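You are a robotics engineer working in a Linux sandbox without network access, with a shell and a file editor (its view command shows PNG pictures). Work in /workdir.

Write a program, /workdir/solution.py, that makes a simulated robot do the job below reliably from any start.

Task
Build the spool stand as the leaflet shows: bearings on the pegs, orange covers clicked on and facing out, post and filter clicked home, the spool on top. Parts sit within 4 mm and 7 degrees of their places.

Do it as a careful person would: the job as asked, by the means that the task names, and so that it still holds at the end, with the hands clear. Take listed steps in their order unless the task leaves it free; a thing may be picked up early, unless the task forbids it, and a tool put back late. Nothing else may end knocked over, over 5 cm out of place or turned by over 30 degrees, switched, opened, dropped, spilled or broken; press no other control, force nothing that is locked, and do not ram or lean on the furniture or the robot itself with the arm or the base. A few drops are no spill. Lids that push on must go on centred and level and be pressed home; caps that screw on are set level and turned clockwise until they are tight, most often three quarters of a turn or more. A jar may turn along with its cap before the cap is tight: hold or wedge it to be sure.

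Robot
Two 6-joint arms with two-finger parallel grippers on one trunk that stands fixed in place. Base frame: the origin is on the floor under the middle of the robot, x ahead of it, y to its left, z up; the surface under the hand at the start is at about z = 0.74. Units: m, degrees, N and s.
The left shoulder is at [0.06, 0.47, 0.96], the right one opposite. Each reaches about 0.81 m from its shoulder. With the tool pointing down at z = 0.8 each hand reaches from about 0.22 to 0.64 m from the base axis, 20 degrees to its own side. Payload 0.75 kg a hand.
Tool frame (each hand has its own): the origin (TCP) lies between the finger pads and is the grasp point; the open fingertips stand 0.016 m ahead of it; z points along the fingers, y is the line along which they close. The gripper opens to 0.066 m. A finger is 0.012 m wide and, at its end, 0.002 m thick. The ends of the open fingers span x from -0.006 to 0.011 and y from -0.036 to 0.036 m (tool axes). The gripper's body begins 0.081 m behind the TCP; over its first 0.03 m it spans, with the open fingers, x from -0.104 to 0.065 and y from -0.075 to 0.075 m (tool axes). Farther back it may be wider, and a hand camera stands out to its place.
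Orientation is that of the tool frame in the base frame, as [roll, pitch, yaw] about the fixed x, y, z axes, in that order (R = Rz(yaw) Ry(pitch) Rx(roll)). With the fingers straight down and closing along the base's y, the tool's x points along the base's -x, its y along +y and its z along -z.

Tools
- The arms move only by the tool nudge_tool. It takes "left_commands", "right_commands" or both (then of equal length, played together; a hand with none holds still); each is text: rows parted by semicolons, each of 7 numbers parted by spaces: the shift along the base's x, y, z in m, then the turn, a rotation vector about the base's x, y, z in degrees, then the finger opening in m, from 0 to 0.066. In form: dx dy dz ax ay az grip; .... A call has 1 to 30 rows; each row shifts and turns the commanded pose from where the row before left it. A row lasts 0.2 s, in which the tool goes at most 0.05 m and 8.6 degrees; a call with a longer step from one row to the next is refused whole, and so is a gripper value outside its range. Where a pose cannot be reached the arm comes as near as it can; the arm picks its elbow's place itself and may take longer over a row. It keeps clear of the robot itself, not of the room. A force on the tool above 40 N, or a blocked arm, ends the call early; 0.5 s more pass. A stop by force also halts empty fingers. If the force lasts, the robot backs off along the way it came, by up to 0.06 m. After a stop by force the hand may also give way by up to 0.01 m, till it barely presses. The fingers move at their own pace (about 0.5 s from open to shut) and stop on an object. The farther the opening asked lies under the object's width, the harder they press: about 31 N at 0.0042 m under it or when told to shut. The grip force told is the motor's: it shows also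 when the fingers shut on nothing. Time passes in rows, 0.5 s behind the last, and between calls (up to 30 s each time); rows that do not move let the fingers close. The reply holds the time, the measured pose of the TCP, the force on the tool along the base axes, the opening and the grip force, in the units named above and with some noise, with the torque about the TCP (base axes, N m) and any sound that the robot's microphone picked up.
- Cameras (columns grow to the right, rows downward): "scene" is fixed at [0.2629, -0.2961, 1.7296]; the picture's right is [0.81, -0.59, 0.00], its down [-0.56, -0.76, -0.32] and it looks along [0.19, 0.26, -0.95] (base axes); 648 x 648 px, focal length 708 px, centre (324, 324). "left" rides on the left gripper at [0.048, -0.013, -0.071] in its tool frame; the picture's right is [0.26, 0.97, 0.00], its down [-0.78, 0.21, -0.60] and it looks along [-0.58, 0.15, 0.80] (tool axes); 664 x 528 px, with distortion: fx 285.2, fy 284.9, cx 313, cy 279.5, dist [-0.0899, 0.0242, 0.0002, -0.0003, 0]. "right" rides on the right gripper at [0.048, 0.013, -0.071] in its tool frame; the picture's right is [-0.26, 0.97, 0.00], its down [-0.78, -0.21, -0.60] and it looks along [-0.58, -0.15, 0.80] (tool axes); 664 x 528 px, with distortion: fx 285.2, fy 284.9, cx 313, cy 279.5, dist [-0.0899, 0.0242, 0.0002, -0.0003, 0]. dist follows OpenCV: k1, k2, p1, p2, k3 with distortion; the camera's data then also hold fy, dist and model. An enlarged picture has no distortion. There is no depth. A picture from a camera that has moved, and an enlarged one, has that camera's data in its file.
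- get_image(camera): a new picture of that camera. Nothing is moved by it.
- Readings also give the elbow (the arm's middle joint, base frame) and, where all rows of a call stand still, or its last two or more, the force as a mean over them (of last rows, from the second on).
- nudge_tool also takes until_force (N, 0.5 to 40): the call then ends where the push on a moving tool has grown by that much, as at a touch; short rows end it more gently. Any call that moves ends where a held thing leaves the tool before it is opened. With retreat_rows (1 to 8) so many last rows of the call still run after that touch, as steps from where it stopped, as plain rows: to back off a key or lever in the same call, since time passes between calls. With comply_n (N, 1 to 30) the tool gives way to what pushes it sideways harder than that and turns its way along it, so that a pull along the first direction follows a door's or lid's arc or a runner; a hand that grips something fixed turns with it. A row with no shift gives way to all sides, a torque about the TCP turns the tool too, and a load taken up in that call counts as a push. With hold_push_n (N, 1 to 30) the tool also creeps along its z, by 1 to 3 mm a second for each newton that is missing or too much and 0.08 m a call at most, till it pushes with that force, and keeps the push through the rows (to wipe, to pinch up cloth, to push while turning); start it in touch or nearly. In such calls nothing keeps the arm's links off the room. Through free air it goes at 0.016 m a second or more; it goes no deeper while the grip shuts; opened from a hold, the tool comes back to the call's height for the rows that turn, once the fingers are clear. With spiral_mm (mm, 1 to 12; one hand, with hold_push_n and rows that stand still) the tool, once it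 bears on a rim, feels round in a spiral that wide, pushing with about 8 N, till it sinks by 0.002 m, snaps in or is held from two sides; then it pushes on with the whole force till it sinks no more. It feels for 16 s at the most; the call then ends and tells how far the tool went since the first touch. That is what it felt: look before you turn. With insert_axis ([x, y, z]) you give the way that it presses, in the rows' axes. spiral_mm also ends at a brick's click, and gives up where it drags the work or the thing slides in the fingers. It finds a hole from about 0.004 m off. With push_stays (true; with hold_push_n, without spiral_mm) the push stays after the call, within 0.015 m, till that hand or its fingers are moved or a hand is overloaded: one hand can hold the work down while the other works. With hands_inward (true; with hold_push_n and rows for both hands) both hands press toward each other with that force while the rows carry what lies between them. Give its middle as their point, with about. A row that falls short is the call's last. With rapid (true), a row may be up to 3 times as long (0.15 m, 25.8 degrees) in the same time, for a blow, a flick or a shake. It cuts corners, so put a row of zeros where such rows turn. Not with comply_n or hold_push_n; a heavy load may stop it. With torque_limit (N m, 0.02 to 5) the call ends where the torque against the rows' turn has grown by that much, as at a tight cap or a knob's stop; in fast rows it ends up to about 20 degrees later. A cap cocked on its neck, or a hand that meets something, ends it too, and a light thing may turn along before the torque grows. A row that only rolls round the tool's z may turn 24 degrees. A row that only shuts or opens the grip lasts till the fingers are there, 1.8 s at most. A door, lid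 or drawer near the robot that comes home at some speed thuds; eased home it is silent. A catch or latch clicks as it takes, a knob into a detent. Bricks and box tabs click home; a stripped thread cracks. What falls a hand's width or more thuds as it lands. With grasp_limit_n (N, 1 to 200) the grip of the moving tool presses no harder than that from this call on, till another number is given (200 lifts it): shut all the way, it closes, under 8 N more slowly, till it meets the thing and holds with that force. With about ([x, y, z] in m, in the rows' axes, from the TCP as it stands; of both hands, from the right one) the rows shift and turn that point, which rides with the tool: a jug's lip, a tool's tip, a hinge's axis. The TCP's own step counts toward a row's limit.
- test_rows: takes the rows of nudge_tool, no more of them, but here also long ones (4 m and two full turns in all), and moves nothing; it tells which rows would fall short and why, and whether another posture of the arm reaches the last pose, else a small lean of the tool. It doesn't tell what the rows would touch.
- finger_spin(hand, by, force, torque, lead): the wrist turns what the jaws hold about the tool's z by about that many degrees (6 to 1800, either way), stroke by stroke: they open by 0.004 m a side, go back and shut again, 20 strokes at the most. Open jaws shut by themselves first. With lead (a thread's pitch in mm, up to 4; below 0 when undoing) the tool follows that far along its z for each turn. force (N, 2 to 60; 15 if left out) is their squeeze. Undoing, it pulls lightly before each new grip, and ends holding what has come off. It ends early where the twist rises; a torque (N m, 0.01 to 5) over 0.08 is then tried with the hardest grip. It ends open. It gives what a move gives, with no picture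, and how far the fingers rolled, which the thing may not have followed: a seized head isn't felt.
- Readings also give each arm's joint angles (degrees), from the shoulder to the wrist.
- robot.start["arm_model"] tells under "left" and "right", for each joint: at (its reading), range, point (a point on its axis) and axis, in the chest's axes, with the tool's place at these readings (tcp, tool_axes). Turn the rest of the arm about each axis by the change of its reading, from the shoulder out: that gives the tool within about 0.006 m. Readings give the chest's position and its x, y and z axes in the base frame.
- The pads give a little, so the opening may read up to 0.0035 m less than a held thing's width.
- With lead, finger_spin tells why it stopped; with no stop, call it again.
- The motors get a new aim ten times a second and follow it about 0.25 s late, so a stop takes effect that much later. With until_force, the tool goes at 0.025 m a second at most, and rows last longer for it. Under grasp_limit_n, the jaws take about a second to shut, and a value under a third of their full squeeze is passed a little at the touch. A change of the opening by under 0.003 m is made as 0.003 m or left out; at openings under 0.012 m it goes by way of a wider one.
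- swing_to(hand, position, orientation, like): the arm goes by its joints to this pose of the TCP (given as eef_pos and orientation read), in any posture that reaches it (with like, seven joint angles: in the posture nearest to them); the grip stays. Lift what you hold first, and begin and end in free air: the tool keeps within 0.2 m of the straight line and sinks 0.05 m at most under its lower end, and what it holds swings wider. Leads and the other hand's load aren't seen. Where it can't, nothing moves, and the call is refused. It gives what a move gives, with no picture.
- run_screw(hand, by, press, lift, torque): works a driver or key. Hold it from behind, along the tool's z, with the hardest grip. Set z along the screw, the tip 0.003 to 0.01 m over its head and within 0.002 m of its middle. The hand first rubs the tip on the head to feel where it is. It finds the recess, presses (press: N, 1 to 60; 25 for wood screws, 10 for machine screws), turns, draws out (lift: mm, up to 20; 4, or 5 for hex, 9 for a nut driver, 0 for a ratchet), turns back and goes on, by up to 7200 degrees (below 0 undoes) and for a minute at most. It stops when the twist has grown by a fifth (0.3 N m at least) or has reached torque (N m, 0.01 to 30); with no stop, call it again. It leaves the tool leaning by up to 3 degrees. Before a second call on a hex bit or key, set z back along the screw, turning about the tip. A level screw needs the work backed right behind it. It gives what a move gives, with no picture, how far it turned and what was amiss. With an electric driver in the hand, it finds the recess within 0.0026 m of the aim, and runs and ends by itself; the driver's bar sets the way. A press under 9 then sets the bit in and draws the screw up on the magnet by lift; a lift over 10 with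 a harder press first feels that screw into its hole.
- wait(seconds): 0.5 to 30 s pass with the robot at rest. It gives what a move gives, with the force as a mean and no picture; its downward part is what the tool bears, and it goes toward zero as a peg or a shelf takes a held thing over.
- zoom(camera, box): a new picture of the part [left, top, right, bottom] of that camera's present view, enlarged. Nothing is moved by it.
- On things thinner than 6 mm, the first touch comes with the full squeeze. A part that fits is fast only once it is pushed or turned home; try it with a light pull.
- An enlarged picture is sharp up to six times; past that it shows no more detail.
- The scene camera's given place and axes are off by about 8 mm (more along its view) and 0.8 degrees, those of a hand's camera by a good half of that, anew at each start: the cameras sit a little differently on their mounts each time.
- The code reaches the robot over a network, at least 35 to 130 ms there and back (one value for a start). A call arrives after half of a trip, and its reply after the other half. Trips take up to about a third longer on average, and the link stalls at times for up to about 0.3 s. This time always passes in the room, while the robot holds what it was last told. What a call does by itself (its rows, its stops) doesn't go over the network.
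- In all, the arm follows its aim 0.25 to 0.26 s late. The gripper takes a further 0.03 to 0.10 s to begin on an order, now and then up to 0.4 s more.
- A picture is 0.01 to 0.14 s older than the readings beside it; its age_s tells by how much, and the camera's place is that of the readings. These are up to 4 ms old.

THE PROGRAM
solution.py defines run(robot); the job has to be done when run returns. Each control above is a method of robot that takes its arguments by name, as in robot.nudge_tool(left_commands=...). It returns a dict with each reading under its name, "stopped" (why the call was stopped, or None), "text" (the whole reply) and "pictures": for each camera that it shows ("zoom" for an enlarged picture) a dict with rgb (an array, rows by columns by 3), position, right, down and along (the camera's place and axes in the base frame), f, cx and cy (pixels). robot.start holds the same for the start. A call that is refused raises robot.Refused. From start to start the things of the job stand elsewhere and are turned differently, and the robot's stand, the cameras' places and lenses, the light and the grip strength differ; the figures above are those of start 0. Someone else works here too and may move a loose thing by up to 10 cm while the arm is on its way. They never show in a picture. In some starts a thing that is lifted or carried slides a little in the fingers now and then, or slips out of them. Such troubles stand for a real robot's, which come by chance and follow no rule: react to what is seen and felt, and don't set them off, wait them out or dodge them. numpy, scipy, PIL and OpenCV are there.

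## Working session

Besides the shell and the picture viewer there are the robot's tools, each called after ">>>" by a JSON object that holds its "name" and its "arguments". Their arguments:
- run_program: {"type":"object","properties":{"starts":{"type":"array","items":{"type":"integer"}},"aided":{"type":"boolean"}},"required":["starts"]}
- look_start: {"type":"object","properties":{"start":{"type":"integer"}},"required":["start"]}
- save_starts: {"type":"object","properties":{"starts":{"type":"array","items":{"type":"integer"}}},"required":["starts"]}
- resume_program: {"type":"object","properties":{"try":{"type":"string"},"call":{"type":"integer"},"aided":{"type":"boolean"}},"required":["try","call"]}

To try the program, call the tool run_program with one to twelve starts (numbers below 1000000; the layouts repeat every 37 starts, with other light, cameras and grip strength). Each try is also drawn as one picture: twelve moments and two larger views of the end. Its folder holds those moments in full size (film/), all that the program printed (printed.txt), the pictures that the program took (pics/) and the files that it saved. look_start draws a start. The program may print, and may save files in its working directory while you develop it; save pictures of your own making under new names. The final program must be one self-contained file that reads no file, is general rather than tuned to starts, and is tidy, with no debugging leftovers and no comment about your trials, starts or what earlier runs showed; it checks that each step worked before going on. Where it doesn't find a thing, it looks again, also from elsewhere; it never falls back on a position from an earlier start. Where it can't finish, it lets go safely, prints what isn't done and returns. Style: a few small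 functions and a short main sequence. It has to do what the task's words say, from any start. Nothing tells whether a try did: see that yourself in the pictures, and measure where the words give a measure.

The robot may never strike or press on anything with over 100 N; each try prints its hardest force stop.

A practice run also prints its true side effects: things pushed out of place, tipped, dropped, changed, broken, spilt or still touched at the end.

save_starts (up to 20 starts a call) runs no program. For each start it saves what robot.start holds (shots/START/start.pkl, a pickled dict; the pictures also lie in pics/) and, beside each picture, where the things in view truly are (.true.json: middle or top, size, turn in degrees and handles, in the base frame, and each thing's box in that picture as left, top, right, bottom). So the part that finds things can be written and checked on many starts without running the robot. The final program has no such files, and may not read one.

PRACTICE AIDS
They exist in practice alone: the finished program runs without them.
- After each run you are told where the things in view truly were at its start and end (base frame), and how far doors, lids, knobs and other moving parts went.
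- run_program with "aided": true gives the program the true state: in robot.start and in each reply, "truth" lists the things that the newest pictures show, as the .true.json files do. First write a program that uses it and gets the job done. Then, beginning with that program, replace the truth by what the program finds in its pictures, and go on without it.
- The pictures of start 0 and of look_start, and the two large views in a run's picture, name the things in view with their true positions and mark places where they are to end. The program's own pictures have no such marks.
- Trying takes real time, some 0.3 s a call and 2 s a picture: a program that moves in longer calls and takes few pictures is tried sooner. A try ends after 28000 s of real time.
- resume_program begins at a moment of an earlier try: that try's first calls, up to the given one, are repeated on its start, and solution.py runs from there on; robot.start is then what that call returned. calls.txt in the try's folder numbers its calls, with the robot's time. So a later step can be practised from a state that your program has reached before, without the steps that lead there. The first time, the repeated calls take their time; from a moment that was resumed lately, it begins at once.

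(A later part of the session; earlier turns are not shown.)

```bash
cd /workdir && wc -l src/*.py && cat src/j_skills.py
```

```text
   60 src/a_geom.py
  103 src/b_shapes.py
  115 src/c_parts.py
  265 src/d_vision.py
   49 src/e_kin.py
   93 src/f_survey.py
  270 src/g_plan.py
  166 src/h_arm.py
  155 src/i_cell.py
  355 src/j_skills.py
   71 src/k_main.py
 1702 total


# ------------------------------------------------------------------ skills

def check_hold(arm):
    """Look how the part really sits in the fingers."""
    if support(arm.cell.observe([arm], [], around(arm.held, 8), 2), arm.held) < 0.35:
        raise Trouble(f'the {arm.held.shape.name} sits askew in the {arm.name} hand')


def withdraw(arm, opening):
    """Open the fingers and take them straight back."""
    arm.held = None
    arm.grip(min(66, opening))
    arm.slide(backed(arm.pose, 45))


def let_go(arm, opening):
    """Withdraw; a part that comes loose by that may tip over and has to be found anew."""
    part = arm.held
    withdraw(arm, opening)
    arm.cell.forget(part)


def sight_part(arm, part, reach):
    """Look at a part that is in the other hand or lies loose; gives the share of it that this hand's view bears out."""
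    cell = arm.cell
    if part is arm.other.held:
        edges = cell.observe([arm, arm.other], [], around(part, reach + 15), reach)
    else:
        both = [part] + [holder for holder in cell.loose(HOLDER) if norm(holder.pose[:3, 3] - part.pose[:3, 3]) < 15]
        points = np.vstack([around(body, reach + 3) for body in both])
        edges = cell.observe([arm], [Group(both, pose(part.middle), [6, 6, 0.5, 0.5, 0.5, 6])], points, reach)
    return support([e for e in edges if e.view.arm is arm], part)


def approach(arm, part, grasp):
    """Bring the open fingers to a part by sight."""
    arm.opening = grasp.opening
    arm.travel(backed(grasp.on(part), 50))
    for distance, reach, tries in ((22, 18, 2), (0, 5, 3), (0, 2, 6)):
        if sight_part(arm, part, reach) < 0.35:
            arm.cell.forget(part)
            raise Trouble(f'the {part.shape.name} is not where it was')
        goal = backed(grasp.on(part), distance)
        if norm(gap(arm.pose, goal)[:3]) > 4:
            arm.slide(goal)
        if norm(gap(arm.pose, goal)[:3]) > 9:
            raise Trouble(f'the {arm.name} hand is held up on its way to the {part.shape.name}')
        arm.settle(goal, 1.2, tries)


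def take(arm, part, grasp):
    approach(arm, part, grasp)
    arm.grip(0)
    if grasp.twist and arm.width > grasp.width + 2:
        arm.held, arm.grasp = part, Grasp(inv(part.pose) @ arm.pose, arm.width + 1)
    if abs(arm.width + 1 - grasp.width) > 3:
        raise Trouble(f'the grip on the {part.shape.name} missed')
    arm.held, arm.grasp = part, Grasp(grasp.tool, grasp.width)


def pick(arm, part, grasp):
    arm.cell.park(arm.other)
    take(arm, part, grasp)
    arm.slide(pose(20 * Z) @ arm.pose)
    arm.slide(pose(35 * Z) @ arm.pose)
    check_hold(arm)


def hand_over(giver, grasp):
    cell, taker, part = giver.cell, giver.other, giver.held
    cell.park(taker)
    giver.travel(meeting(part.shape, giver.side, giver.grasp, grasp, cell.obstacles(part))[1] @ giver.grasp.tool)
    take(taker, part, grasp)
    withdraw(giver, giver.grasp.opening)
    cell.park(giver)
    check_hold(taker)


def set_down(arm):
    """Put the held part on a free spot of the table, as nearly at rest as the grasp allows."""
    part, own, options = arm.held, inv(arm.grasp.tool), []
    for pitch, yaw in itertools.product(range(-60, 61, 15), range(-90, 91, 45)):
        T = turn(yaw * Z) @ turn(pitch * Y) @ facing(-Z, Y)
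        foot, lowest = bottom([Body(part.shape, T @ own)]), bottom([Body(part.shape, T @ own), *hand(T, 66)])
        tilt = min(angle((T @ own @ twin)[2, :3], rest[2, :3]) + 5 * k
                   for k, rest in enumerate(part.shape.rests) for twin in part.shape.twins)
        for x, y in itertools.product(range(300, 520, 30), range(-420, 300, 30)):
            spot = pose([x, y, TABLE + 2 - lowest]) @ T
            options.append((posture(arm.side, spot) + (tilt + foot - lowest) / 10 + np.hypot(x - 380, y) / 200, spot))
    spot = choose(cheapest(options, lambda T: crowding(clearance(
        [Body(part.shape, T @ own), *hand(T, 66)], arm.cell.obstacles(part), 80) / 10), 1), f'set the {part.shape.name} down')
    arm.cell.park(arm.other)
    arm.travel(pose(45 * Z) @ spot)
    arm.slide(spot)
    let_go(arm, arm.grasp.opening)


def drag(cell, part):
    """Drag a part that can't be gripped where it lies to a freer place that is easier to reach."""
    side, T, way = choose(drags(part, cell.obstacles(part)), f'pick up a {part.shape.name}')
    arm, touch = cell.arm(side), Grasp(inv(part.pose) @ T, 0)
    touch.opening = 0
    cell.park(arm.other)
    approach(arm, part, touch)
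    start = arm.pose
    for depth in range(4, 13, 2):
        arm.slide(pose(-depth * Z) @ start, 0)
        if arm.force[2] > 12:
            break
    for step in (way - depth * Z, way + 40 * Z):
        arm.slide(pose(step) @ start, 0)
    raise Trouble(f'the {part.shape.name} had to be dragged within reach first')


def slide_base(cell, goal):
    """Slide the empty base over the table by its block."""
    base = cell.base.part
    if norm(gap(base.pose, goal)) < 8:
        return
    options = [(cost + strain(side, goal @ grasp.tool), (cell.arm(side), grasp))
               for side in (1, -1) for cost, grasp in picks(side, base, grasps(BASE), cell.obstacles(base))]
    arm, grasp = choose(sorted(options, key=lambda o: o[0]), 'slide the base')
    cell.park(arm.other)
    take(arm, base, grasp)
    arm.held, base.pose = None, goal
    arm.slide(pose(Z) @ goal @ grasp.tool, 0)
    withdraw(arm, 66)
    sight_stand(arm, 8, None, 20)


def pick_one(cell, seat, choices):
    """Pick up the easiest part for a seat, but first one that has fallen onto the base."""
    holds = {part: {side: picks(side, part, choices, cell.obstacles(part)) for side in (1, -1)} for part in cell.loose(seat.kind)}
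    if not holds:
        raise Trouble(f'a {seat.kind.name} is not in sight')
    ease = {part: min(own[0][0] if own else 99 for own in holds[part].values()) for part in holds}
    part = min(holds, key=lambda part: ease[part] + 2 * clearance([part], [cell.base.part], 9))
    if ease[part] > (9 + 10 * seat.drags if bottom([part]) < TABLE + 3 else 50):
        seat.drags += 1
        drag(cell, part)
    plain = sorted(((own[0][0], (side, own[0][1])) for side, own in holds[part].items() if own), key=lambda o: o[0])
    side, grasp, *_ = route(holds[part], choices, seat, cell.obstacles(part))[1] or choose(plain, f'pick up a {seat.kind.name}')
    seat.tried.append(grasp)
    pick(cell.arm(side), part, grasp)


def fetch(cell, seat):
    """Get a part into a hand, in a grasp that suits its seat; gives that hand."""
    choices = seat.choices()
    if not any(arm.held for arm in cell.arms):
        pick_one(cell, seat, choices)
    for _ in range(5):
        arm = next(arm for arm in cell.arms if arm.held)
        way = route({arm.side: [(0, arm.grasp)]}, choices, seat, cell.obstacles(arm.held))[1]
        if way is None:
            break
        if way[2] is None:
            return arm
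        seat.tried.append(way[2])
        hand_over(arm, way[2])
    set_down(next(arm for arm in cell.arms if arm.held))
    raise Trouble(f'the {seat.kind.name} has to be taken in another way')


def watch(arm, seat):
    """Take the free hand's camera to where it sees a seat well, and from another side than the working hand's."""
    cell, worker = arm.cell, arm.other
    ready = Body(seat.kind, seat.goal(seat.depth + 2))
    tool = ready.pose @ worker.grasp.tool
    working = [body for T in (tool, backed(tool, 60), seat.goal() @ worker.grasp.tool) for body in hand(T, worker.width)]
    middle, others = seat.goal(seat.depth / 2)[:3, 3], cell.obstacles(worker.held, seat.on.part)
    own_ray = unit(middle - (tool @ worker.mount)[:3, 3])
    options = []
    for heading, slope, distance in itertools.product(range(0, 360, 15), (15, 27, 40), (210, 280, 360, 450)):
        ray = (turn(heading * Z) @ turn(slope * Y))[:3, 0]
        T = facing(ray, -Z, middle - distance * ray) @ turn(15 * arm.side * Z) @ inv(arm.mount)
        options.append((strain(arm.side, T) + 3 * (ray @ own_ray) ** 2 + distance / 200, T))

    def extra_cost(T):
        return 8 * hidden(ready, (T @ arm.mount)[:3, 3], others + working[:2]) + crowding(room(hand(T, 66), others + working, 50) - 35)
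    arm.opening = 66
    arm.travel(choose(cheapest(options, extra_cost, 1), f'watch the {seat.kind.name}'))


def loose_stand(cell, spread=4):
    """The ways in which the stand and the parts on it may have moved."""
    groups = [Group(cell.stand(), cell.base.part.pose, [spread, spread, 0, 0, 0, spread / 2])]
    for seat in cell.seats:
        if seat.part and (seat.kind is FRAME or not seat.done):
            groups.append(Group([seat.part, *(s.part for s in cell.seats if s.on is seat and s.part)], seat.part.pose, seat.play))
            if seat.done:
                groups[-1].total = off = gap(SAME, inv(seat.goal()) @ seat.part.pose)
                groups[-1].move(np.clip(off / seat.play, -2.5, 2.5) * seat.play - off)
    return groups


def sight_stand(arm, spread, points, reach):
    """Look with one hand at where the stand is."""
    cell = arm.cell
    if support(cell.observe([arm], loose_stand(cell, spread), points, reach), cell.base.part) < 0.3:
        raise Trouble('the base is not where it was')


def offer(arm, seat):
    """Bring the held part close in front of its seat, with the other hand watching."""
    cell, part = arm.cell, arm.held
    twins = [(0, arm.grasp.twin(twin)) for twin in part.shape.twins]
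    arm.grasp = choose(placings(arm.side, twins, seat, cell.obstacles(part), 1), f'offer the {part.shape.name}')
    part.pose = arm.pose @ inv(arm.grasp.tool)
    cell.park(arm.other)
    arm.travel(pose(45 * Z) @ seat.goal(seat.depth + 8) @ arm.grasp.tool)
    sight_stand(arm, 8, None, 20)
    watch(arm.other, seat)
    arm.slide(seat.goal(seat.depth + 6) @ arm.grasp.tool)
    sight_stand(arm.other, 0.5, around(cell.base.part, 30), 36)


def gauge(arm, seat, part, reach):
    """Look with both hands at how a part stands to its seat; gives how far it is out and aside."""
    points = np.r_[around(part, reach + 4), around(Body(seat.kind, seat.goal()), reach + 12)]
    if support(arm.cell.observe([arm, arm.other], loose_stand(arm.cell), points, reach), part) < 0.3:
        raise Trouble(f'the {seat.kind.name} is not where it should be')
    return seat.miss(part)


def aim_at(arm, seat, out, tolerance, tries):
    """Settle the held part in line with its seat and this far out of it."""
    way = seat.on.part.pose[:3, 2]
    weights = np.diag([1, 1, 1] + 3 * [max(0.4, np.radians(seat.kind.radius))])
    weights[:3, :3] -= 0.5 * np.outer(way, way)
    weights[3:, 3:] += 1.2 * (seat.kind is COVER) * np.outer(way, way)
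    lifted = max(0, seat.on.miss(seat.on.part)[0] - 0.7) if seat.on.kind is FRAME else 0
    free = max(out, seat.miss(arm.held)[0]) > seat.depth + 0.4
    arm.settle(pose(-lifted * Z) @ seat.goal(out), tolerance, tries, inv(arm.grasp.tool), weights, 0.4 if free else 0.1)


def start_in(arm, seat):
    """Line the held part up with its seat and feed it in by small steps, till the cameras show that it stays in."""
    inside, depths = 0, []
    for step in range(30):
        out, aside = gauge(arm, seat, arm.held, 3 if step else 4)
        inside, depths = inside + 1 if out < seat.bite and aside < 1.6 else 0, [*depths, out]
        if inside > 1 and out < depths[-2] + 0.15:
            return
        if out > seat.depth + 4.5 or aside > 3:
            arm.slide(seat.goal(seat.depth + 3) @ arm.grasp.tool)
            aim_at(arm, seat, seat.depth + 3, 1, 4)
        elif aside > (1.0 if out > seat.depth + 2 else 1.6):
            aim_at(arm, seat, seat.depth + 0.5, 0.7, 6)
        elif not inside and step > 1 and np.ptp(depths[-3:]) < 0.5:
            aim_at(arm, seat, out + 1.5, 0.6, 5)
        else:
            aim_at(arm, seat, max(-2, out - max(2.5, step / 5, seat.depth - out)), 0.8, 2)
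    raise Trouble(f'the {seat.kind.name} does not go in')


def press(arm, seat):
    """Push the held part straight down, harder and harder, till it snaps in."""
    for _ in range(3):
        arm.slide(seat.goal(2) @ arm.grasp.tool, 0)
        gauge(arm, seat, arm.held, 3)
        for force in range(4, 40, 4):
            arm.bear_down(seat.goal() @ arm.grasp.tool, inv(arm.grasp.tool), force)
            if arm.cell.snaps:
                return arm.slide(arm.pose, 0)
            if norm(arm.force) > 33:
                break
    raise Trouble(f'the {seat.kind.name} does not snap in')


def place(arm, seat):
    """Put the held part into its seat and let go of it, still pushing lightly so that it doesn't come loose."""
    part = arm.held
    offer(arm, seat)
    arm.cell.snaps = 0
    try:
        start_in(arm, seat)
        if seat.kind in (POST, FILTER):
            press(arm, seat)
    except Trouble:
        arm.slide(seat.goal(seat.depth + 8) @ arm.grasp.tool)
        raise
    seat.part = part
    withdraw(arm, arm.grasp.width + (13 if seat.kind is COVER else 8))


def check_seated(arm, seat):
    """Make sure that a part that was let go is in its seat; if not, it counts as loose again."""
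    try:
        out, aside = gauge(arm, seat, seat.part, 4)
        if out > seat.stop + 3 or aside > 3:
            raise Trouble(f'the {seat.kind.name} has not stayed in its seat')
    except Trouble:
        seat.part = None
        raise


def pinches(cell, seat, x, places):
    """Pinch a frame together with the part on its peg at x, at each (aside, deep) in turn; gives the widths.

    The stand is too light to push against, so the force has to stay between the fingers.
    """
    frame, part = seat.on.part, seat.part
    options = [(posture(arm.side, frame.pose @ tips @ inv(PADS)), (arm, tips))
               for arm in cell.arms for swing in range(-60, 61, 15) for sign in (1, -1)
               for tips in [pose(x * X) @ turn(swing * Z) @ facing(-Y, sign * Z)]]
    arm, tips = choose(cheapest(options, lambda o: access(
        o[0].side, frame.pose @ o[1] @ inv(PADS), 40, cell.obstacles(*cell.stand())), 1), f'pinch the {seat.kind.name}')
    cell.park(arm.other)
    thick = apply(inv(frame.pose) @ part.pose, part.shape.corners)[:, 2].max()
    arm.opening = thick + 12

    def tool(aside, deep):
        return frame.pose @ pose((thick / 2 - 1) * Z) @ tips @ pose([aside - 3.6, 0, deep - 16])
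    arm.travel(tool(0, -42))
    sight_stand(arm, 4, around(frame, 30), 12)
    arm.slide(tool(0, -18))
    for aside, deep in places:
        sight_stand(arm, 4, around(frame, 15), 4)
        arm.slide(tool(aside, -7))
        arm.slide(tool(aside, deep))
        arm.settle(tool(aside, deep), 1, 3)
        arm.grip(0)
        thick = arm.width + 1
        arm.grip(thick + 13)
        arm.slide(backed(arm.pose, 7 + deep))
        yield arm, thick


def squeeze_bearing(cell, seat):
    """Pinch a bearing flush with its peg's tip, then walk it home with pinches left and right of the peg."""
    for arm, thick in pinches(cell, seat, seat.at[0, 3], [(0, 4)] + [(10.5, 0), (-10.5, 0)] * 5):
        seat.part.pose = seat.goal(max(0, thick - 14.2))
        if thick < 14.8:
            break
    arm.slide(backed(arm.pose, 40))
    if thick < 11:
        seat.part = None
    if not 11 < thick < 16:
        raise Trouble('the bearing is not home on its peg')


def squeeze_cover(cell, seat):
    """Pinch a cover midway between its pegs till it snaps on."""
    cell.snaps = 0
    for arm, thick in pinches(cell, seat, 0, [(0, 4), (0, 2), (0, 7), (12, 4), (-12, 4)]):
        if thick < 24.6 or cell.snaps:
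            break
    arm.slide(backed(arm.pose, 40))
    if thick < 22:
        seat.part = None
    if not 22 < thick < 25.1:
        raise Trouble('the cover has not snapped on')
```

```bash
cd /workdir && cat src/k_main.py src/i_cell.py
```

```text
# -------------------------------------------------------------------- main

def mount(cell, seat):
    """Do what is left to do for one seat."""
    if not seat.part:
        arm = fetch(cell, seat)
        place(arm, seat)
        check_seated(arm, seat)
    if seat.kind is BEARING:
        squeeze_bearing(cell, seat)
    if seat.kind is COVER:
        squeeze_cover(cell, seat)
    if seat.kind is not FRAME:
        seat.part.pose = seat.goal()
    seat.done = True


def free_hands(cell, keep):
    """Take the hands clear after a trouble; a part stays in a hand only if it is to be kept and sits well."""
    for arm in sorted(cell.arms, key=lambda arm: bool(arm.held)):
        with contextlib.suppress(Trouble):
            arm.grip(arm.opening)
        if not arm.held or arm.width < 3 or arm.other.held:
            let_go(arm, arm.width + 12 if arm.opening == 0 else arm.opening)
            continue
        arm.grasp.width = arm.width + 1
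        arm.slide(pose(40 * Z) @ arm.pose)
        with contextlib.suppress(Trouble):
            if keep:
                check_hold(arm)
                continue
        set_down(arm)


def persist(cell, step, *subjects, tries=10):
    """Try a step till it works, with a fresh look over the table after each failure."""
    for attempt in range(tries):
        try:
            if attempt:
                free_hands(cell, keep=attempt % 3)
                cell.survey(farther=any(map(cell.missing, STOCK)))
            step(cell, *subjects)
            return True
        except (Trouble, cell.robot.Refused) as trouble:
            print(f'Trying again: {trouble}.')
    return False


def take_stock(cell):
    if not cell.things:
        cell.survey()
    for kind in filter(cell.missing, STOCK):
        raise Trouble(f'a {kind.name} is not in sight')


def run(robot):
    cell = Cell(robot)
    persist(cell, take_stock, tries=3)
    if cell.base.part:
        persist(cell, slide_base, handy_place(cell.base.part, cell.obstacles(cell.base.part)), tries=3)
        all(persist(cell, mount, seat) for seat in cell.seats if not seat.done)
    with contextlib.suppress(Trouble, robot.Refused):
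        if any(arm.held for arm in cell.arms):
            free_hands(cell, keep=False)
    for arm in cell.arms:
        with contextlib.suppress(Trouble, robot.Refused):
            cell.park(arm)
    left = [seat.kind.name for seat in cell.seats if not seat.done]
    print(f'Not done: {", ".join(left)}.' if left else 'The spool stand is built.')


# -------------------------------------------------------------------- cell

STOCK = {BASE: 1, SPOOL: 1, LEAFLET: 1, RACK: 1, FRAME: 2, COVER: 2, FILTER: 1, BEARING: 4, POST: 1}
CARRIERS = {SPOOL: CHOCK, HELD_POST: HOLDER}
POSTS = [(330, 130, 1020), (280, 170, 980, -10), (420, 110, 980, 30), (400, 320, 1060, 30), (310, 380, 1000)]
FAR_POSTS = [(380, 0, 1000, 10), (520, 220, 1000, 20), (450, 520, 1020, 20), (270, 520, 1000, -5)]
# How a part may have slid or turned between the pads, as steps along and about the tool's axes, the likelier ones first.
SLIPS = [sign * size * np.eye(6)[axis] for axis, size in [
    (4, 8), (4, 16), (2, 4), (0, 5), (5, 9), (3, 9), (4, 27), (4, 40), (4, 55), (4, 70)] for sign in (1, -1)]


def looking_down(side, x, y, z, pitch=3):
    return pose([x, -side * y, z]) @ turn(-pitch * Y) @ facing(-Z, Y)


def around(body, margin):
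    return apply(body.pose, box(*zip(body.shape.low - margin, body.shape.high + margin)))


def fit_load(arm, views, others):
    """Find how the held part sits in the fingers, even if it has slipped; gives the group in which it may move on."""
    part, pads = arm.held, arm.pose @ PADS
    last = gap(SAME, inv(PADS) @ inv(arm.grasp.tool) @ arm.grasp.squared() @ PADS)
    part.pose = arm.pose @ inv(arm.grasp.squared())
    group = Group([part], pads, [2, 0.3, 2, 0.7, 6, 0.7])
    best_fit(views, part, group, [last, *SLIPS], others)
    return group


class Cell:
    """The robot and what it knows of the things on the table."""

    def __init__(self, robot):
        self.robot = robot
        self.arms = [Arm(self, 'left', -1), Arm(self, 'right', 1)]
        self.things, self.fixed, self.snaps = [], [STAND], 0
        self.base = Seat(BASE, None, SAME)
        self.seats = leaflet_steps(self.base)

    def arm(self, side):
        return self.arms[side > 0]

    def obstacles(self, *apart_from):
        return [body for body in self.things + self.fixed if body not in apart_from]

    def stand(self):
        """The base and all that is on it."""
        return [seat.part for seat in [self.base, *self.seats] if seat.part]

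    def park(self, arm):
        spot = looking_down(arm.side, 290, 400, 1040)
        if norm(gap(arm.pose, spot)) > 15:
            arm.opening = arm.opening if arm.held else 66
            arm.travel(spot)

    def look_round(self, arm, posts):
        """Views of the table from one hand; the first ones also show its camera's tint and true place."""
        shots = []
        for post in posts:
            arm.travel(looking_down(arm.side, *post))
            shots.append((arm.picture(), arm.reading))
        if arm.table_colour is None:
            arm.learn_camera([picture for picture, _ in shots])
        self.park(arm)
        return [arm.view(picture, reading) for picture, reading in shots]

    def survey(self, farther=False):
        """Look over the whole table and bring the list of things up to date."""
        for arm in self.arms:
            self.park(arm)
        views = [view for arm in self.arms for view in self.look_round(arm, POSTS + FAR_POSTS * farther)]
        if not any(seat.tried for seat in self.seats):
            calibrate(self.arms, views)
        if self.base.part:
            self.follow_stand(views)
        if any(arm.held for arm in self.arms):
            return
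        for body in self.loose(*STOCK):
            if body.shape is not LEAFLET and confirm(views, body, self.obstacles(body)) < body.shape.sure:
                self.things.remove(body)
        for usual, kind in itertools.product((True, False), STOCK):
            if self.missing(kind) and (usual or kind.pinches):
                self.search(views, kind, usual)
        self.base.part = self.base.part or next(iter(self.loose(BASE)), None)
        if self.fixed == [STAND] and self.loose(COVER) and self.loose(FRAME):
            leftmost = max(body.middle[1] for body in self.things if body.shape is not LEAFLET)
            self.fixed.append(Body(NEIGHBOUR, pose((leftmost + 110) * Y)))

    def follow_stand(self, views):
        """Find the base again, and see whether the last part put on it is still there."""
        base, *parts = self.stand()
        before = base.pose
        if confirm(views, base, self.obstacles(base)) < BASE.sure:
            base.pose = next((body.pose for share, body in find(views, BASE, BASE.rests, self.fixed) if share > BASE.sure), before)
        shift_all(parts, base.pose @ inv(before))

    def missing(self, kind):
        return STOCK[kind] - sum(body.shape is kind for body in self.things)

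    def look_closer(self, views, body):
        """An enlarged view of a thing from the post that showed it best."""
        best = max((Edges(view, body, self.obstacles()) for view in views), key=lambda e: e.scale * (e.count / (e.whole + 1)) ** 2).view
        self.park(best.arm.other)
        best.arm.travel(best.pose @ inv(best.mount))
        return best.arm.look(around(body, 20))

    def search(self, views, kind, usual):
        """Note the missing things of a kind that lie in the usual way, or else in any way; small ones get a closer look."""
        sought = HELD_POST if usual and kind is POST else kind

        def known():
            return [body for body in self.obstacles() if body.shape is not CARRIERS.get(sought)]
        for share, body in find(views, sought, sought.rests[:1 if usual else None], known())[:self.missing(kind) + 2]:
            if self.missing(kind) and sought.radius < 70:
                share, body = recognise(self.look_closer(views, body), views, body, known())
            if self.missing(kind) and share > (0.5 if sought.radius < 70 else sought.sure):
                self.note(body, usual)

    def note(self, body, usual):
        if usual and body.shape in CARRIERS:
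            carrier = CARRIERS[body.shape]
            at = body.pose if carrier is HOLDER else facing(Z, body.pose[:3, 2], [*body.pose[:2, 3], TABLE])
            self.things = [thing for thing in self.things if thing.shape is not carrier] + [Body(carrier, at)]
        self.things.append(Body(POST, body.pose @ pose(5.5 * Z)) if body.shape is HELD_POST else body)

    def loose(self, *kinds):
        taken = self.stand() + [arm.held for arm in self.arms]
        return [body for body in self.things if body.shape in kinds and body not in taken]

    def forget(self, part):
        if part in self.loose(*STOCK):
            self.things.remove(part)

    def observe(self, eyes, groups, points, reach):
        """Look at some points with one or both hands, and correct the groups, the hands and what they hold."""
        views = [arm.look(points) for arm in eyes]
        tips = [Body(view.fingers, arm.pose) for arm, view in zip(eyes, views)]
        loads = [arm.held for arm in eyes if arm.held]
        bodies = [*dict.fromkeys(body for group in groups for body in group.members), *loads]
        palms = {arm: Body(PALM, arm.pose) for arm in self.arms}
        others = [*self.obstacles(*bodies), *tips, *palms.values()]
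        for arm, view in zip(eyes, views):
            if arm.held:
                groups = [*groups, fit_load(arm, [view, *(other for other in views if other is not view and reach < 5)], others)]
        for arm, view, tip in zip(eyes, views, tips):
            own = [body for body in (view, tip, palms[arm], arm.held) if body]
            groups = [*groups, Group(own, arm.pose, arm.doubt * np.array([5, 5, 5, 2, 2, 2]))]
            for width in (reach, 8) if reach > 16 else [reach]:
                groups[-1].shift(-align(view, [body for body in bodies if body not in own], width, bodies + others)[1])
        edges = fit(views, bodies + tips * (reach < 5), groups, min(reach, 5), others)
        for arm, tip in zip(eyes, tips):
            arm.correct(tip.pose)
        return edges
```

```bash
cd /workdir && cat src/d_vision.py src/h_arm.py
```

```text
# ------------------------------------------------------------------ vision

# Hue, tolerance and least chroma of each colour, where the table counts as neutral.
HUES = {'red': (26, 14, 0.12), 'orange': (52, 12, 0.14), 'wood': (85, 38, 0.035), 'green': (173, 20, 0.15),
        'teal': (211, 19, 0.13), 'grey': (250, 45, 0.025), 'purple': (290, 18, 0.12)}


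def ramp(x, low, high):
    return np.clip((x - low) / (high - low), 0, 1)


class View:
    """A picture without distortion, with the pose of its camera and the fingers in front of it."""

    def __init__(self, picture, table_colour, at, mount, fingers):
        self.rgb = np.float32(picture['rgb'] / table_colour)
        self.soft = cv2.GaussianBlur(self.rgb, (0, 0), 0.7)
        self.f, self.centre = picture['f'], np.array([picture['cx'], picture['cy']]) - 0.5
        self.size = np.array(self.rgb.shape[1::-1])
        self.pose, self.mount, self.fingers = at, mount, fingers
        self.maps = {}

    def project(self, points):
        local = apply(inv(self.pose), points)
        depth = np.maximum(local[..., 2:], 1.0)
        return self.f * local[..., :2] / depth + self.centre, depth[..., 0]

    def onto(self, pixel, height):
        """Where the ray through a pixel comes down to this height."""
        ray = self.pose[:3, :3] @ np.r_[(pixel - self.centre) / self.f, 1]
        return self.pose[:3, 3] + ray * (height - self.pose[2, 3]) / min(ray[2], -1e-3)

    def likeness(self, colour):
        """How much each pixel looks like a colour, from 0 to 1."""
        if colour not in self.maps:
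            rgb = self.soft
            if colour == 'grey':
                rgb = rgb / (cv2.medianBlur(np.uint8(np.clip(rgb, 0, 1.7) * 150), 121) / 150 + 0.01)
            r, g, b = np.moveaxis(rgb / (rgb.sum(2, keepdims=True) + 0.15), 2, 0)
            chroma = (r - g) / 2 ** 0.5 + 1j * (r + g - 2 * b) / 6 ** 0.5
            lit = ramp(self.soft.max(2), 0.25, 0.4)
            if colour in HUES:
                hue, tolerance, least = HUES[colour]
                off = abs(np.angle(chroma * np.exp(-1j * np.radians(hue)), deg=True))
                like = ramp(off / tolerance, 1.3, 0.7) * ramp(abs(chroma) / least, 0.5, 1) * (lit if least < 0.1 else 1)
                like = np.maximum(like, 0.5 * self.likeness('pale')) if colour == 'wood' else like
            elif colour == 'black':
                like = ramp(rgb.max(2), 0.7, 0.4)
            elif colour == 'pale':
                like = ramp(abs(chroma), 0.14, 0.09) * lit
            elif colour in ('white', 'dull'):
                like = self.likeness('pale') * (ramp(rgb[..., 2], -0.3, 1.35) if colour == 'white' else ramp(rgb[..., 0], 1.3, 0.5))
            else:
                like = 1 - self.likeness('red') if colour == 'steel' else np.ones_like(lit)
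            self.maps[colour] = np.float32(like)
        return self.maps[colour]


def sample(image, spots):
    return cv2.remap(image, np.float32(spots), None, cv2.INTER_LINEAR, borderMode=cv2.BORDER_REPLICATE)


def in_front(view, body, others):
    """Those of the others that may hide some of a body."""
    eye = view.pose[:3, 3]
    ray = body.middle - eye
    return [other for other in others for way in [other.middle - eye]
            if norm(way - ray * np.clip(way @ ray / (ray @ ray), 0, 1)) < other.shape.radius + body.shape.radius]


class Edges:
    """The edge points of a body that a view should show."""

    def __init__(self, view, body, others=()):
        self.view, self.body, shape = view, body, body.shape
        rays = unit(apply(inv(body.pose), view.pose[:3, 3]) - shape.points)
        c1, c2 = (rays * shape.n1).sum(1), (rays * shape.n2).sum(1)
        crease = (np.minimum(c1, c2) > 0.1) & (((shape.n1 * shape.n2).sum(1) < 0.85) | shape.printed)
        index = np.flatnonzero(((c1 * c2 < 0) & ~shape.printed | crease) & (shape.colour != ''))
        self.whole = len(index)
        world = apply(body.pose, shape.points[index])
        pixel, depth = view.project(world)
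        shown = ((pixel > 3) & (pixel < view.size - 4)).all(1) & (depth > 15)
        for other in {body, *in_front(view, body, [*others, Body(view.fingers, view.pose @ inv(view.mount))])}:
            back = inv(other.pose)
            shown[shown] = ~other.shape.hides(apply(back, view.pose[:3, 3]), apply(back, world[shown]))
        index, world, self.pixel = index[shown], world[shown], pixel[shown]
        self.points, self.colour, self.count = shape.points[index], shape.colour[index], len(index)
        self.border = (~crease | shape.printed)[index] & (self.colour != 'any')
        self.scale = view.f / np.median(depth[shown]) if self.count else 1.0
        self.along, outward = (unit(view.project(world + 0.1 * v[index] @ body.pose[:3, :3].T)[0] - self.pixel)
                               for v in (shape.tangents, shape.outward))
        self.normal = self.along[:, ::-1] * [1, -1]
        self.normal *= np.where((self.normal * outward).sum(1) < 0, -1, 1)[:, None]

    def likeness(self, spots, chosen=slice(None)):
        """How much the picture has each point's own colour at that point's row of spots."""
        like = np.zeros(spots.shape[:2], np.float32)
        for colour in set(self.colour[chosen]):
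            own = self.colour[chosen] == colour
            like[own] = sample(self.view.likeness(colour), spots[own])
        return like

    def contrast(self, shifts, step):
        """The mean contrast across the borders for each of some shifts across the picture."""
        chosen = np.flatnonzero(self.border)[::1 + self.border.sum() // 90]
        sides = [np.float32(self.pixel[chosen, None] + self.scale * (shifts + way * step * self.normal[chosen, None])) for way in (-1, 1)]
        inner, outer = (self.likeness(side, chosen) for side in sides)
        change = np.square(np.subtract(*(sample(self.view.soft, side) for side in sides))) @ np.ones(3, np.float32)
        least = np.where(self.colour[chosen, None] == 'steel', 0, -1)
        return (np.maximum(inner - outer, least) + 0.5 * inner * outer * change / (change + 0.15 ** 2)).mean(0)

    def scan(self, reach):
        """Note the picture's edges within reach of each point."""
        self.step = step = max(1.0, reach * self.scale / 14)
        n = max(5, int(reach * self.scale / step)) + 4
        offsets = step * np.arange(-n, n + 1)
        spots = self.pixel[:, None] + offsets[:, None] * self.normal[:, None]
        soft = cv2.GaussianBlur(self.view.rgb, (0, 0), 0.8 * step)
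        strip = np.mean([sample(soft, spots + k * step * self.along[:, None]) for k in (-1.5, 0, 1.5)], 0)
        slope = norm(strip[:, 2:] - strip[:, :-2], axis=2)
        before, peak, after = slope[:, 1:-3], slope[:, 2:-2], slope[:, 3:-1]
        self.offsets = offsets[3:-3] + step * np.clip((after - before) / (4 * peak - 2 * before - 2 * after + 1e-6), -0.5, 0.5)
        like = self.likeness(spots)
        inner, outer = like[:, :-6], like[:, 6:]
        self.strength = (peak > before) * (peak >= after) * peak ** 2 / (peak ** 2 + 0.06 ** 2) * inner * np.where(
            self.border[:, None], 1 - 0.6 * outer, 0.5 * outer)
        return self

    def match(self, width):
        """For each point: where it is, how far its edge lies off, a weight, and the direction of that."""
        view = self.view
        world = apply(self.body.pose, self.points)
        pixel, depth = view.project(world)
        off = self.offsets - ((pixel - self.pixel) * self.normal).sum(1)[:, None]
        weights = self.strength * np.exp(-0.5 * (off / max(width * self.scale, 0.8 * self.step)) ** 2)
        total = weights.sum(1)
        slant = -((pixel - view.centre) * self.normal).sum(1) / view.f
        off = (weights * off).sum(1) / (total + 1e-9) * depth / view.f
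        return world, off, total / (total + 0.25), np.c_[self.normal, slant] @ view.pose[:3, :3].T

    def found(self):
        """How many of the border points lie on an edge of the picture."""
        return int(np.sum(self.match(0.3)[2][self.border] > 0.4))


class Group:
    """Bodies and views that move as one; the spread is how far they may be off along and about the pivot's axes."""

    def __init__(self, members, pivot, spread):
        self.members, self.pivot, self.total = members, pivot, np.zeros(6)
        self.prior = (np.asarray(spread, float) + 1e-4) ** -2

    def move(self, step):
        self.total = self.total + step
        shift_all(self.members, self.pivot @ moved(SAME, step) @ inv(self.pivot))

    def shift(self, way):
        self.move(np.r_[way @ self.pivot[:3, :3], 0, 0, 0])

    def slopes(self, edges, points, directions):
        """How each kind of move takes edge points along their directions, as their view sees it."""
        axes, sign = self.pivot[:3, :3], (edges.body in self.members) - (edges.view in self.members)
        return sign * np.c_[directions @ axes, np.radians(np.cross(points - self.pivot[:3, 3], directions)) @ axes]


def fit(views, bodies, groups, reach, others=()):
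    """Move the groups till the bodies' edges lie on the pictures' edges; gives the matched edges."""
    prior = np.concatenate([group.prior for group in groups])
    while True:
        edges = [Edges(view, body, [*bodies, *others]) for view in views for body in bodies
                 if any((body in group.members) != (view in group.members) for group in groups)]
        edges = [e.scan(reach) for e in edges if e.count]
        for width in reach * np.array([0.6, 0.6, 0.45, 0.45, 0.3, 0.3, 0.2, 0.2]):
            H, g = np.diag(prior), -prior * np.concatenate([group.total for group in groups])
            for e in edges:
                world, off, weight, direction = e.match(width)
                J = np.hstack([group.slopes(e, world, direction) for group in groups])
                weight = weight / (0.15 + 1.0 / e.scale + 0.3 * width) ** 2
                H += J.T @ (J * weight[:, None])
                g += J.T @ (weight * off)
            for group, step in zip(groups, np.linalg.solve(H, g).reshape(-1, 6)):
                group.move(step)
        if reach < 1.3:
            return edges
        reach /= 2


def support(edges, body, doubt=5):
    """The share of a body's border that the pictures bear out."""
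    own = [e for e in edges if e.body is body]
    return sum(e.found() for e in own) / (sum(e.border.sum() for e in own) + doubt)


def merit(edges):
    """A score by which to choose between fits: it gains with each edge point that is found and loses with each other."""
    return sum((e.match(0.3)[2] - 0.35).sum() for e in edges)


def best_fit(views, body, group, starts, others):
    """Fit a body from one starting step after another till the views bear it out well, and keep the best fit."""
    first, results = body.pose, []
    for start in starts:
        body.pose, group.total = first, np.zeros(6)
        group.move(start)
        group.shift(align(views[0], [body], 4, others)[1])
        edges = fit(views, [body], [group], 2, others)
        results.append((merit(edges) - 3 * (group.prior @ group.total ** 2) ** 0.5, support(edges, body), body.pose, group.total))
        _, share, body.pose, group.total = max(results, key=lambda r: r[0])
        if share > 0.8 - 0.013 * len(results):
            return


def align(view, bodies, reach, others=()):
    """The shift of bodies across the picture at which their colours suit it best, as (contrast, shift)."""
    edges = [e for body in bodies for e in [Edges(view, body, [*bodies, *others])] if e.border.sum() > 7]
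    if not edges:
        return 0.0, np.zeros(3)
    shifts = np.stack(np.meshgrid(*[np.linspace(-reach, reach, 17)] * 2), 2).reshape(-1, 2)
    contrast = np.average([e.contrast(shifts, max(1.0, reach / 8)) for e in edges], 0, [e.border.sum() ** 0.5 for e in edges])
    best = np.argmax(contrast - 0.03 * norm(shifts, axis=1) / reach)
    return contrast[best], view.pose[:3, :2] @ shifts[best]


def ground(spot, known):
    """How far over the table the base or the rack would hold a thing at this spot."""
    for body in known:
        own = apply(inv(body.pose), spot)
        if body.shape in SHELVES and ((body.shape.low < own) & (own < body.shape.high))[:2].all():
            return SHELVES[body.shape]
    return 0


def resting(view, kind, rests, pixel, point, known):
    """For each way of lying, the poses at all headings at which a point of a thing shows at a pixel."""
    for rest, height in itertools.product(rests, (0, *SHELVES.values())):
        own = apply(rest, point)
        spot = view.onto(pixel, own[2] + height)
        if ground(spot, known) == height:
            yield [turn(yaw * Z, spot) @ pose(spot - own) @ rest for yaw in kind.yaws]


def patches(view, kind, rests, known):
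    """The resting poses of a kind at the patches of its colour that have about its size."""
    colour, point, size = kind.clue
    _, _, stats, centres = cv2.connectedComponentsWithStats(np.uint8(view.likeness(colour) > 0.5))
    for area, centre in zip(stats[1:, 4], centres[1:]):
        for guesses in resting(view, kind, rests, centre, point, known) if area > 12 else []:
            spot = apply(guesses[0], point)
            width = area ** 0.5 * view.project(spot)[1] / view.f
            taken = any(other.shape.distance(apply(inv(other.pose), [spot]), 5) < 1 for other in known)
            if 0.45 < width / size < 1.8 and 200 < spot[0] < 850 and -780 < spot[1] < 430 and not taken:
                yield guesses


def sightings(view, kind, places, spread, known=(), count=1):
    """The matched edges of a thing for the headings at which it suits each of some places best."""
    reach = np.clip(0.5 * kind.radius, 8, kind.clue[2])
    for guesses in places:
        contrast, shifts = zip(*(align(view, [Body(kind, guess)], reach, known) for guess in guesses))
        peaks = np.flatnonzero(contrast >= np.maximum(0.1, np.maximum(np.roll(contrast, 1), np.roll(contrast, -1))))
        for k in sorted(peaks, key=lambda k: -contrast[k])[:count]:
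            middle = apply(guesses[k], kind.middle)
            body = Body(kind, pose(view.onto(view.project(middle + shifts[k])[0], middle[2]) - middle) @ guesses[k])
            yield from fit([view], [body], [Group([body], pose(body.middle), spread)], max(3, kind.radius / 7), known)


# -------------------------------------------------------------------- arms

# How far each joint's aim has to lead it before it moves, and how far a move of it then scatters.
PLAY = np.array([0.15, 0.8, 0.4, 0.16, 0.18, 0.12])
SCATTER = np.array([0.1, 0.13, 0.2, 0.13, 0.2, 0.2])
# Degrees that each joint gives per N m.
SOFTNESS = np.array([1.3, 0.22, 0.25, 0.6, 0.45, 1.0])
DETOURS = [(0, 0), (0, 40), (0, 90), (0, 160), (120, 40), (0, 240)]


class Arm:
    """One arm with its gripper and camera. Poses and joint angles are the true ones, as far as known."""

    def __init__(self, cell, name, side):
        self.cell, self.name, self.side = cell, name, side
        self.offsets = self.usual_offsets = np.zeros(6)
        self.held = self.grasp = self.table_colour = None
        self.opening, self.doubt = 66, 1.0
        self.read(cell.robot.start)
        self.aim = self.reading - sag(side, self.q)
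        self.lens = {key: value for key, value in cell.robot.start['pictures'][name].items() if key != 'rgb'}
        self.mount = inv(self.pose) @ facing(self.lens['along'], self.lens['down'], 1000 * self.lens['position'])

    def read(self, reply):
        axes = Rotation.from_euler('xyz', reply[self.name + '_orientation'], degrees=True).as_matrix()
        self.reading = backward(self.side, pose(1000 * np.array(reply[self.name + '_eef_pos']), axes))
        self.width, self.force = 1000 * reply[self.name + '_width'], np.array(reply[self.name + '_ft_force'])
        if self.held:
            self.held.pose = self.pose @ inv(self.grasp.tool)

    @property
    def q(self):
        return self.reading + self.offsets

    @property
    def pose(self):
        return forward(self.side, self.q)

    @property
    def other(self):
        return next(arm for arm in self.cell.arms if arm is not self)

    def correct(self, seen):
        """Take over the tool's pose as it was seen; that holds till the arm travels on."""
        self.offsets, self.doubt = backward(self.side, seen) - self.reading, 0.25
        if self.held:
            self.grasp = self.grasp.slipped(inv(self.held.pose) @ self.pose)

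    def bodies(self, q=None):
        """Hand, forearm and what is held, now or at other joint angles."""
        chain = links(self.side, self.q if q is None else q)
        load = [Body(self.held.shape, chain[-1] @ inv(self.grasp.tool))] if self.held else []
        return [*hand(chain[-1], self.width), Body(WRIST, chain[3]), *load]

    def send(self, aims, rest=1):
        """Lead the motors' aim through these joint angles; gives the last reply."""
        rows = []
        for aim in aims:
            for q in np.linspace(self.aim, aim, int(abs(aim - self.aim).max() / 4) + 2)[1:]:
                step = gap(forward(self.side, self.aim), forward(self.side, q))
                parts = int(max(norm(step[:3]) / 45, norm(step[3:]) / 8)) + 1
                rows += [step / parts] * parts
                self.aim = q
        rows = [' '.join(f'{v:.6f}' for v in (*row[:3] / 1000, *row[3:], self.opening / 1000)) for row in rows + [np.zeros(6)] * rest]
        for k in range(0, len(rows), 30):
            reply = self.cell.robot.nudge_tool(**{self.name + '_commands': ';'.join(rows[k:k + 30])})
            for arm in self.cell.arms:
                arm.read(reply)
            self.cell.snaps += any(sound in reply['text'] for sound in ('snap', 'click'))
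            if reply['stopped']:
                self.aim = self.reading - sag(self.side, self.q)
                raise Trouble(f'the {self.name} arm was stopped: {reply["stopped"]}')
        if self.held and abs(self.width + 1 - self.grasp.width) > 4:
            raise Trouble(f'the {self.held.shape.name} has slipped in the {self.name} hand')
        return reply

    def follow(self, stops, learn=1.0):
        """Go through these joint angles, leading each joint by its play, and learn from the miss."""
        aims, q = [], self.q
        for stop in stops:
            lead = PLAY * np.sign(np.round(stop - q, 2))
            aims += [q + lead, stop + lead]
            q = stop
        reply = self.send([aim - self.offsets - sag(self.side, aim) for aim in aims])
        self.aim = self.aim + learn * (lead != 0) * np.clip(self.q - q, -3, 3)
        return reply

    def slide(self, goal, learn=0.6):
        """Take the tool to a pose on a straight line."""
        start, step = self.pose, gap(self.pose, goal)
        n = int(max(norm(step[:3]) / 30, norm(step[3:]) / 10)) + 1
        return self.follow([backward(self.side, moved(start, step * (k + 1) / n)) for k in range(n)], learn)

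    def settle(self, goal, tolerance, tries=8, spot=SAME, weights=np.diag([1, 1, 1, 0.6, 0.6, 0.6]), learn=0.4):
        """Bring a spot that rides with the tool close to a pose, each time with as few joints as will do."""
        for _ in range(tries):
            miss = weights @ gap(self.pose @ spot, goal)
            if norm(miss) < tolerance:
                return True
            J = weights @ np.array([gap(self.pose @ spot, forward(self.side, self.q + 0.01 * e) @ spot) for e in np.eye(6)]).T / 0.01
            options = []
            for used in itertools.product((0, 1), repeat=6):
                step = np.linalg.solve((J * used).T @ (J * used) + 0.05 * np.eye(6), (J * used).T @ miss)
                left = norm(miss - J @ step)
                options.append((left > 0.6 * norm(miss), left ** 2 + norm(J * used * SCATTER) ** 2, step))
            self.follow([self.q + min(options, key=lambda o: o[:2])[2]], learn)
        return norm(weights @ gap(self.pose @ spot, goal)) < tolerance

    def bear_down(self, goal, spot, force):
        """Keep the tool at a pose and lead each joint so that a spot that rides with it presses straight down."""
        q = backward(self.side, goal)
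        heights = np.array([(forward(self.side, q + step) @ spot)[2, 3] for step in np.eye(7, 6)])
        torques = force * np.degrees(heights[6] - heights[:6]) / 1000
        self.send([q - self.offsets - sag(self.side, q) + SOFTNESS * torques + PLAY * np.clip(torques, -1, 1)])

    def travel(self, goal):
        """Take the tool to a pose through free air, over what is in the way."""
        obstacles = self.cell.obstacles(self.held) + self.other.bodies()
        ends = self.q, backward(self.side, goal)
        at_ends = min(free - 0.3 * abs(free) - 1 for q in ends for free in [room(self.bodies(q), obstacles, 40)])
        for margin, detours in itertools.product((25, 12), sorted(itertools.product(DETOURS, repeat=2), key=np.sum)):
            between = [np.clip(backward(self.side, pose([0, -self.side * aside, up]) @ T), *LIMITS.T)
                       for (aside, up), T in zip(detours, (self.pose, goal)) if up]
            stops = [ends[0], *between, ends[1]]
            path = np.vstack([np.linspace(a, b, int(norm((b - a) * [1, 1, 1, 0.4, 0.4, 0.25]) / 1.5) + 2) for a, b in zip(stops, stops[1:])])
            if all(room(self.bodies(q), obstacles, 30) >= min(margin, at_ends) for q in np.r_[path[3::7], path]):
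                self.offsets, self.doubt = self.usual_offsets, 1.0
                return self.follow(stops[1:])
        raise Trouble(f'the {self.name} arm has no free way')

    def grip(self, opening):
        self.opening = opening
        return self.send([], rest=3)

    def picture(self, points=None):
        """An undistorted picture, enlarged on some points."""
        frame = [0, 0, 664, 528]
        if points is not None:
            local = apply(inv(self.pose @ self.mount), points)
            rays = np.clip(local[:, :2] / np.maximum(local[:, 2:], 10), -1.3, 1.3)
            r2 = (rays ** 2).sum(1, keepdims=True)
            pixels = self.lens['f'] * rays * (1 + self.lens['dist'][0] * r2 + self.lens['dist'][1] * r2 ** 2)
            middle = np.clip((pixels.min(0) + pixels.max(0)) / 2 + [self.lens['cx'], self.lens['cy']], 40, [624, 488])
            half = np.maximum(np.ptp(pixels, axis=0) / 2 + 4, 55)
            frame = np.clip(np.r_[middle - half, middle + half], 0, frame[2:] * 2).astype(int).tolist()
        return self.cell.robot.zoom(camera=self.name, box=frame)['pictures']['zoom']

    def learn_camera(self, pictures):
        """Learn the camera's tint from the table, and its true place from the open fingers."""
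        self.table_colour = np.median(np.vstack([picture['rgb'][20:200].reshape(-1, 3) for picture in pictures[:2]]), 0)
        views = [View(picture, self.table_colour, self.mount, inv(self.mount), fingers(66)) for picture in pictures]
        own = Body(fingers(round(self.width)), SAME)
        own.pose = pose(align(views[0], [own], 14)[1])
        fit(views, [own], [Group([own], SAME, [6, 6, 6, 0.4, 0.4, 0.4])], 6)
        self.mount = inv(own.pose) @ self.mount

    def view(self, picture, reading):
        at = forward(self.side, reading + self.offsets) @ self.mount
        view = View(picture, self.table_colour, at, self.mount, fingers(round(self.width)))
        view.arm, view.reading = self, reading
        return view

    def look(self, points=None):
        return self.view(self.picture(points), self.reading)
```

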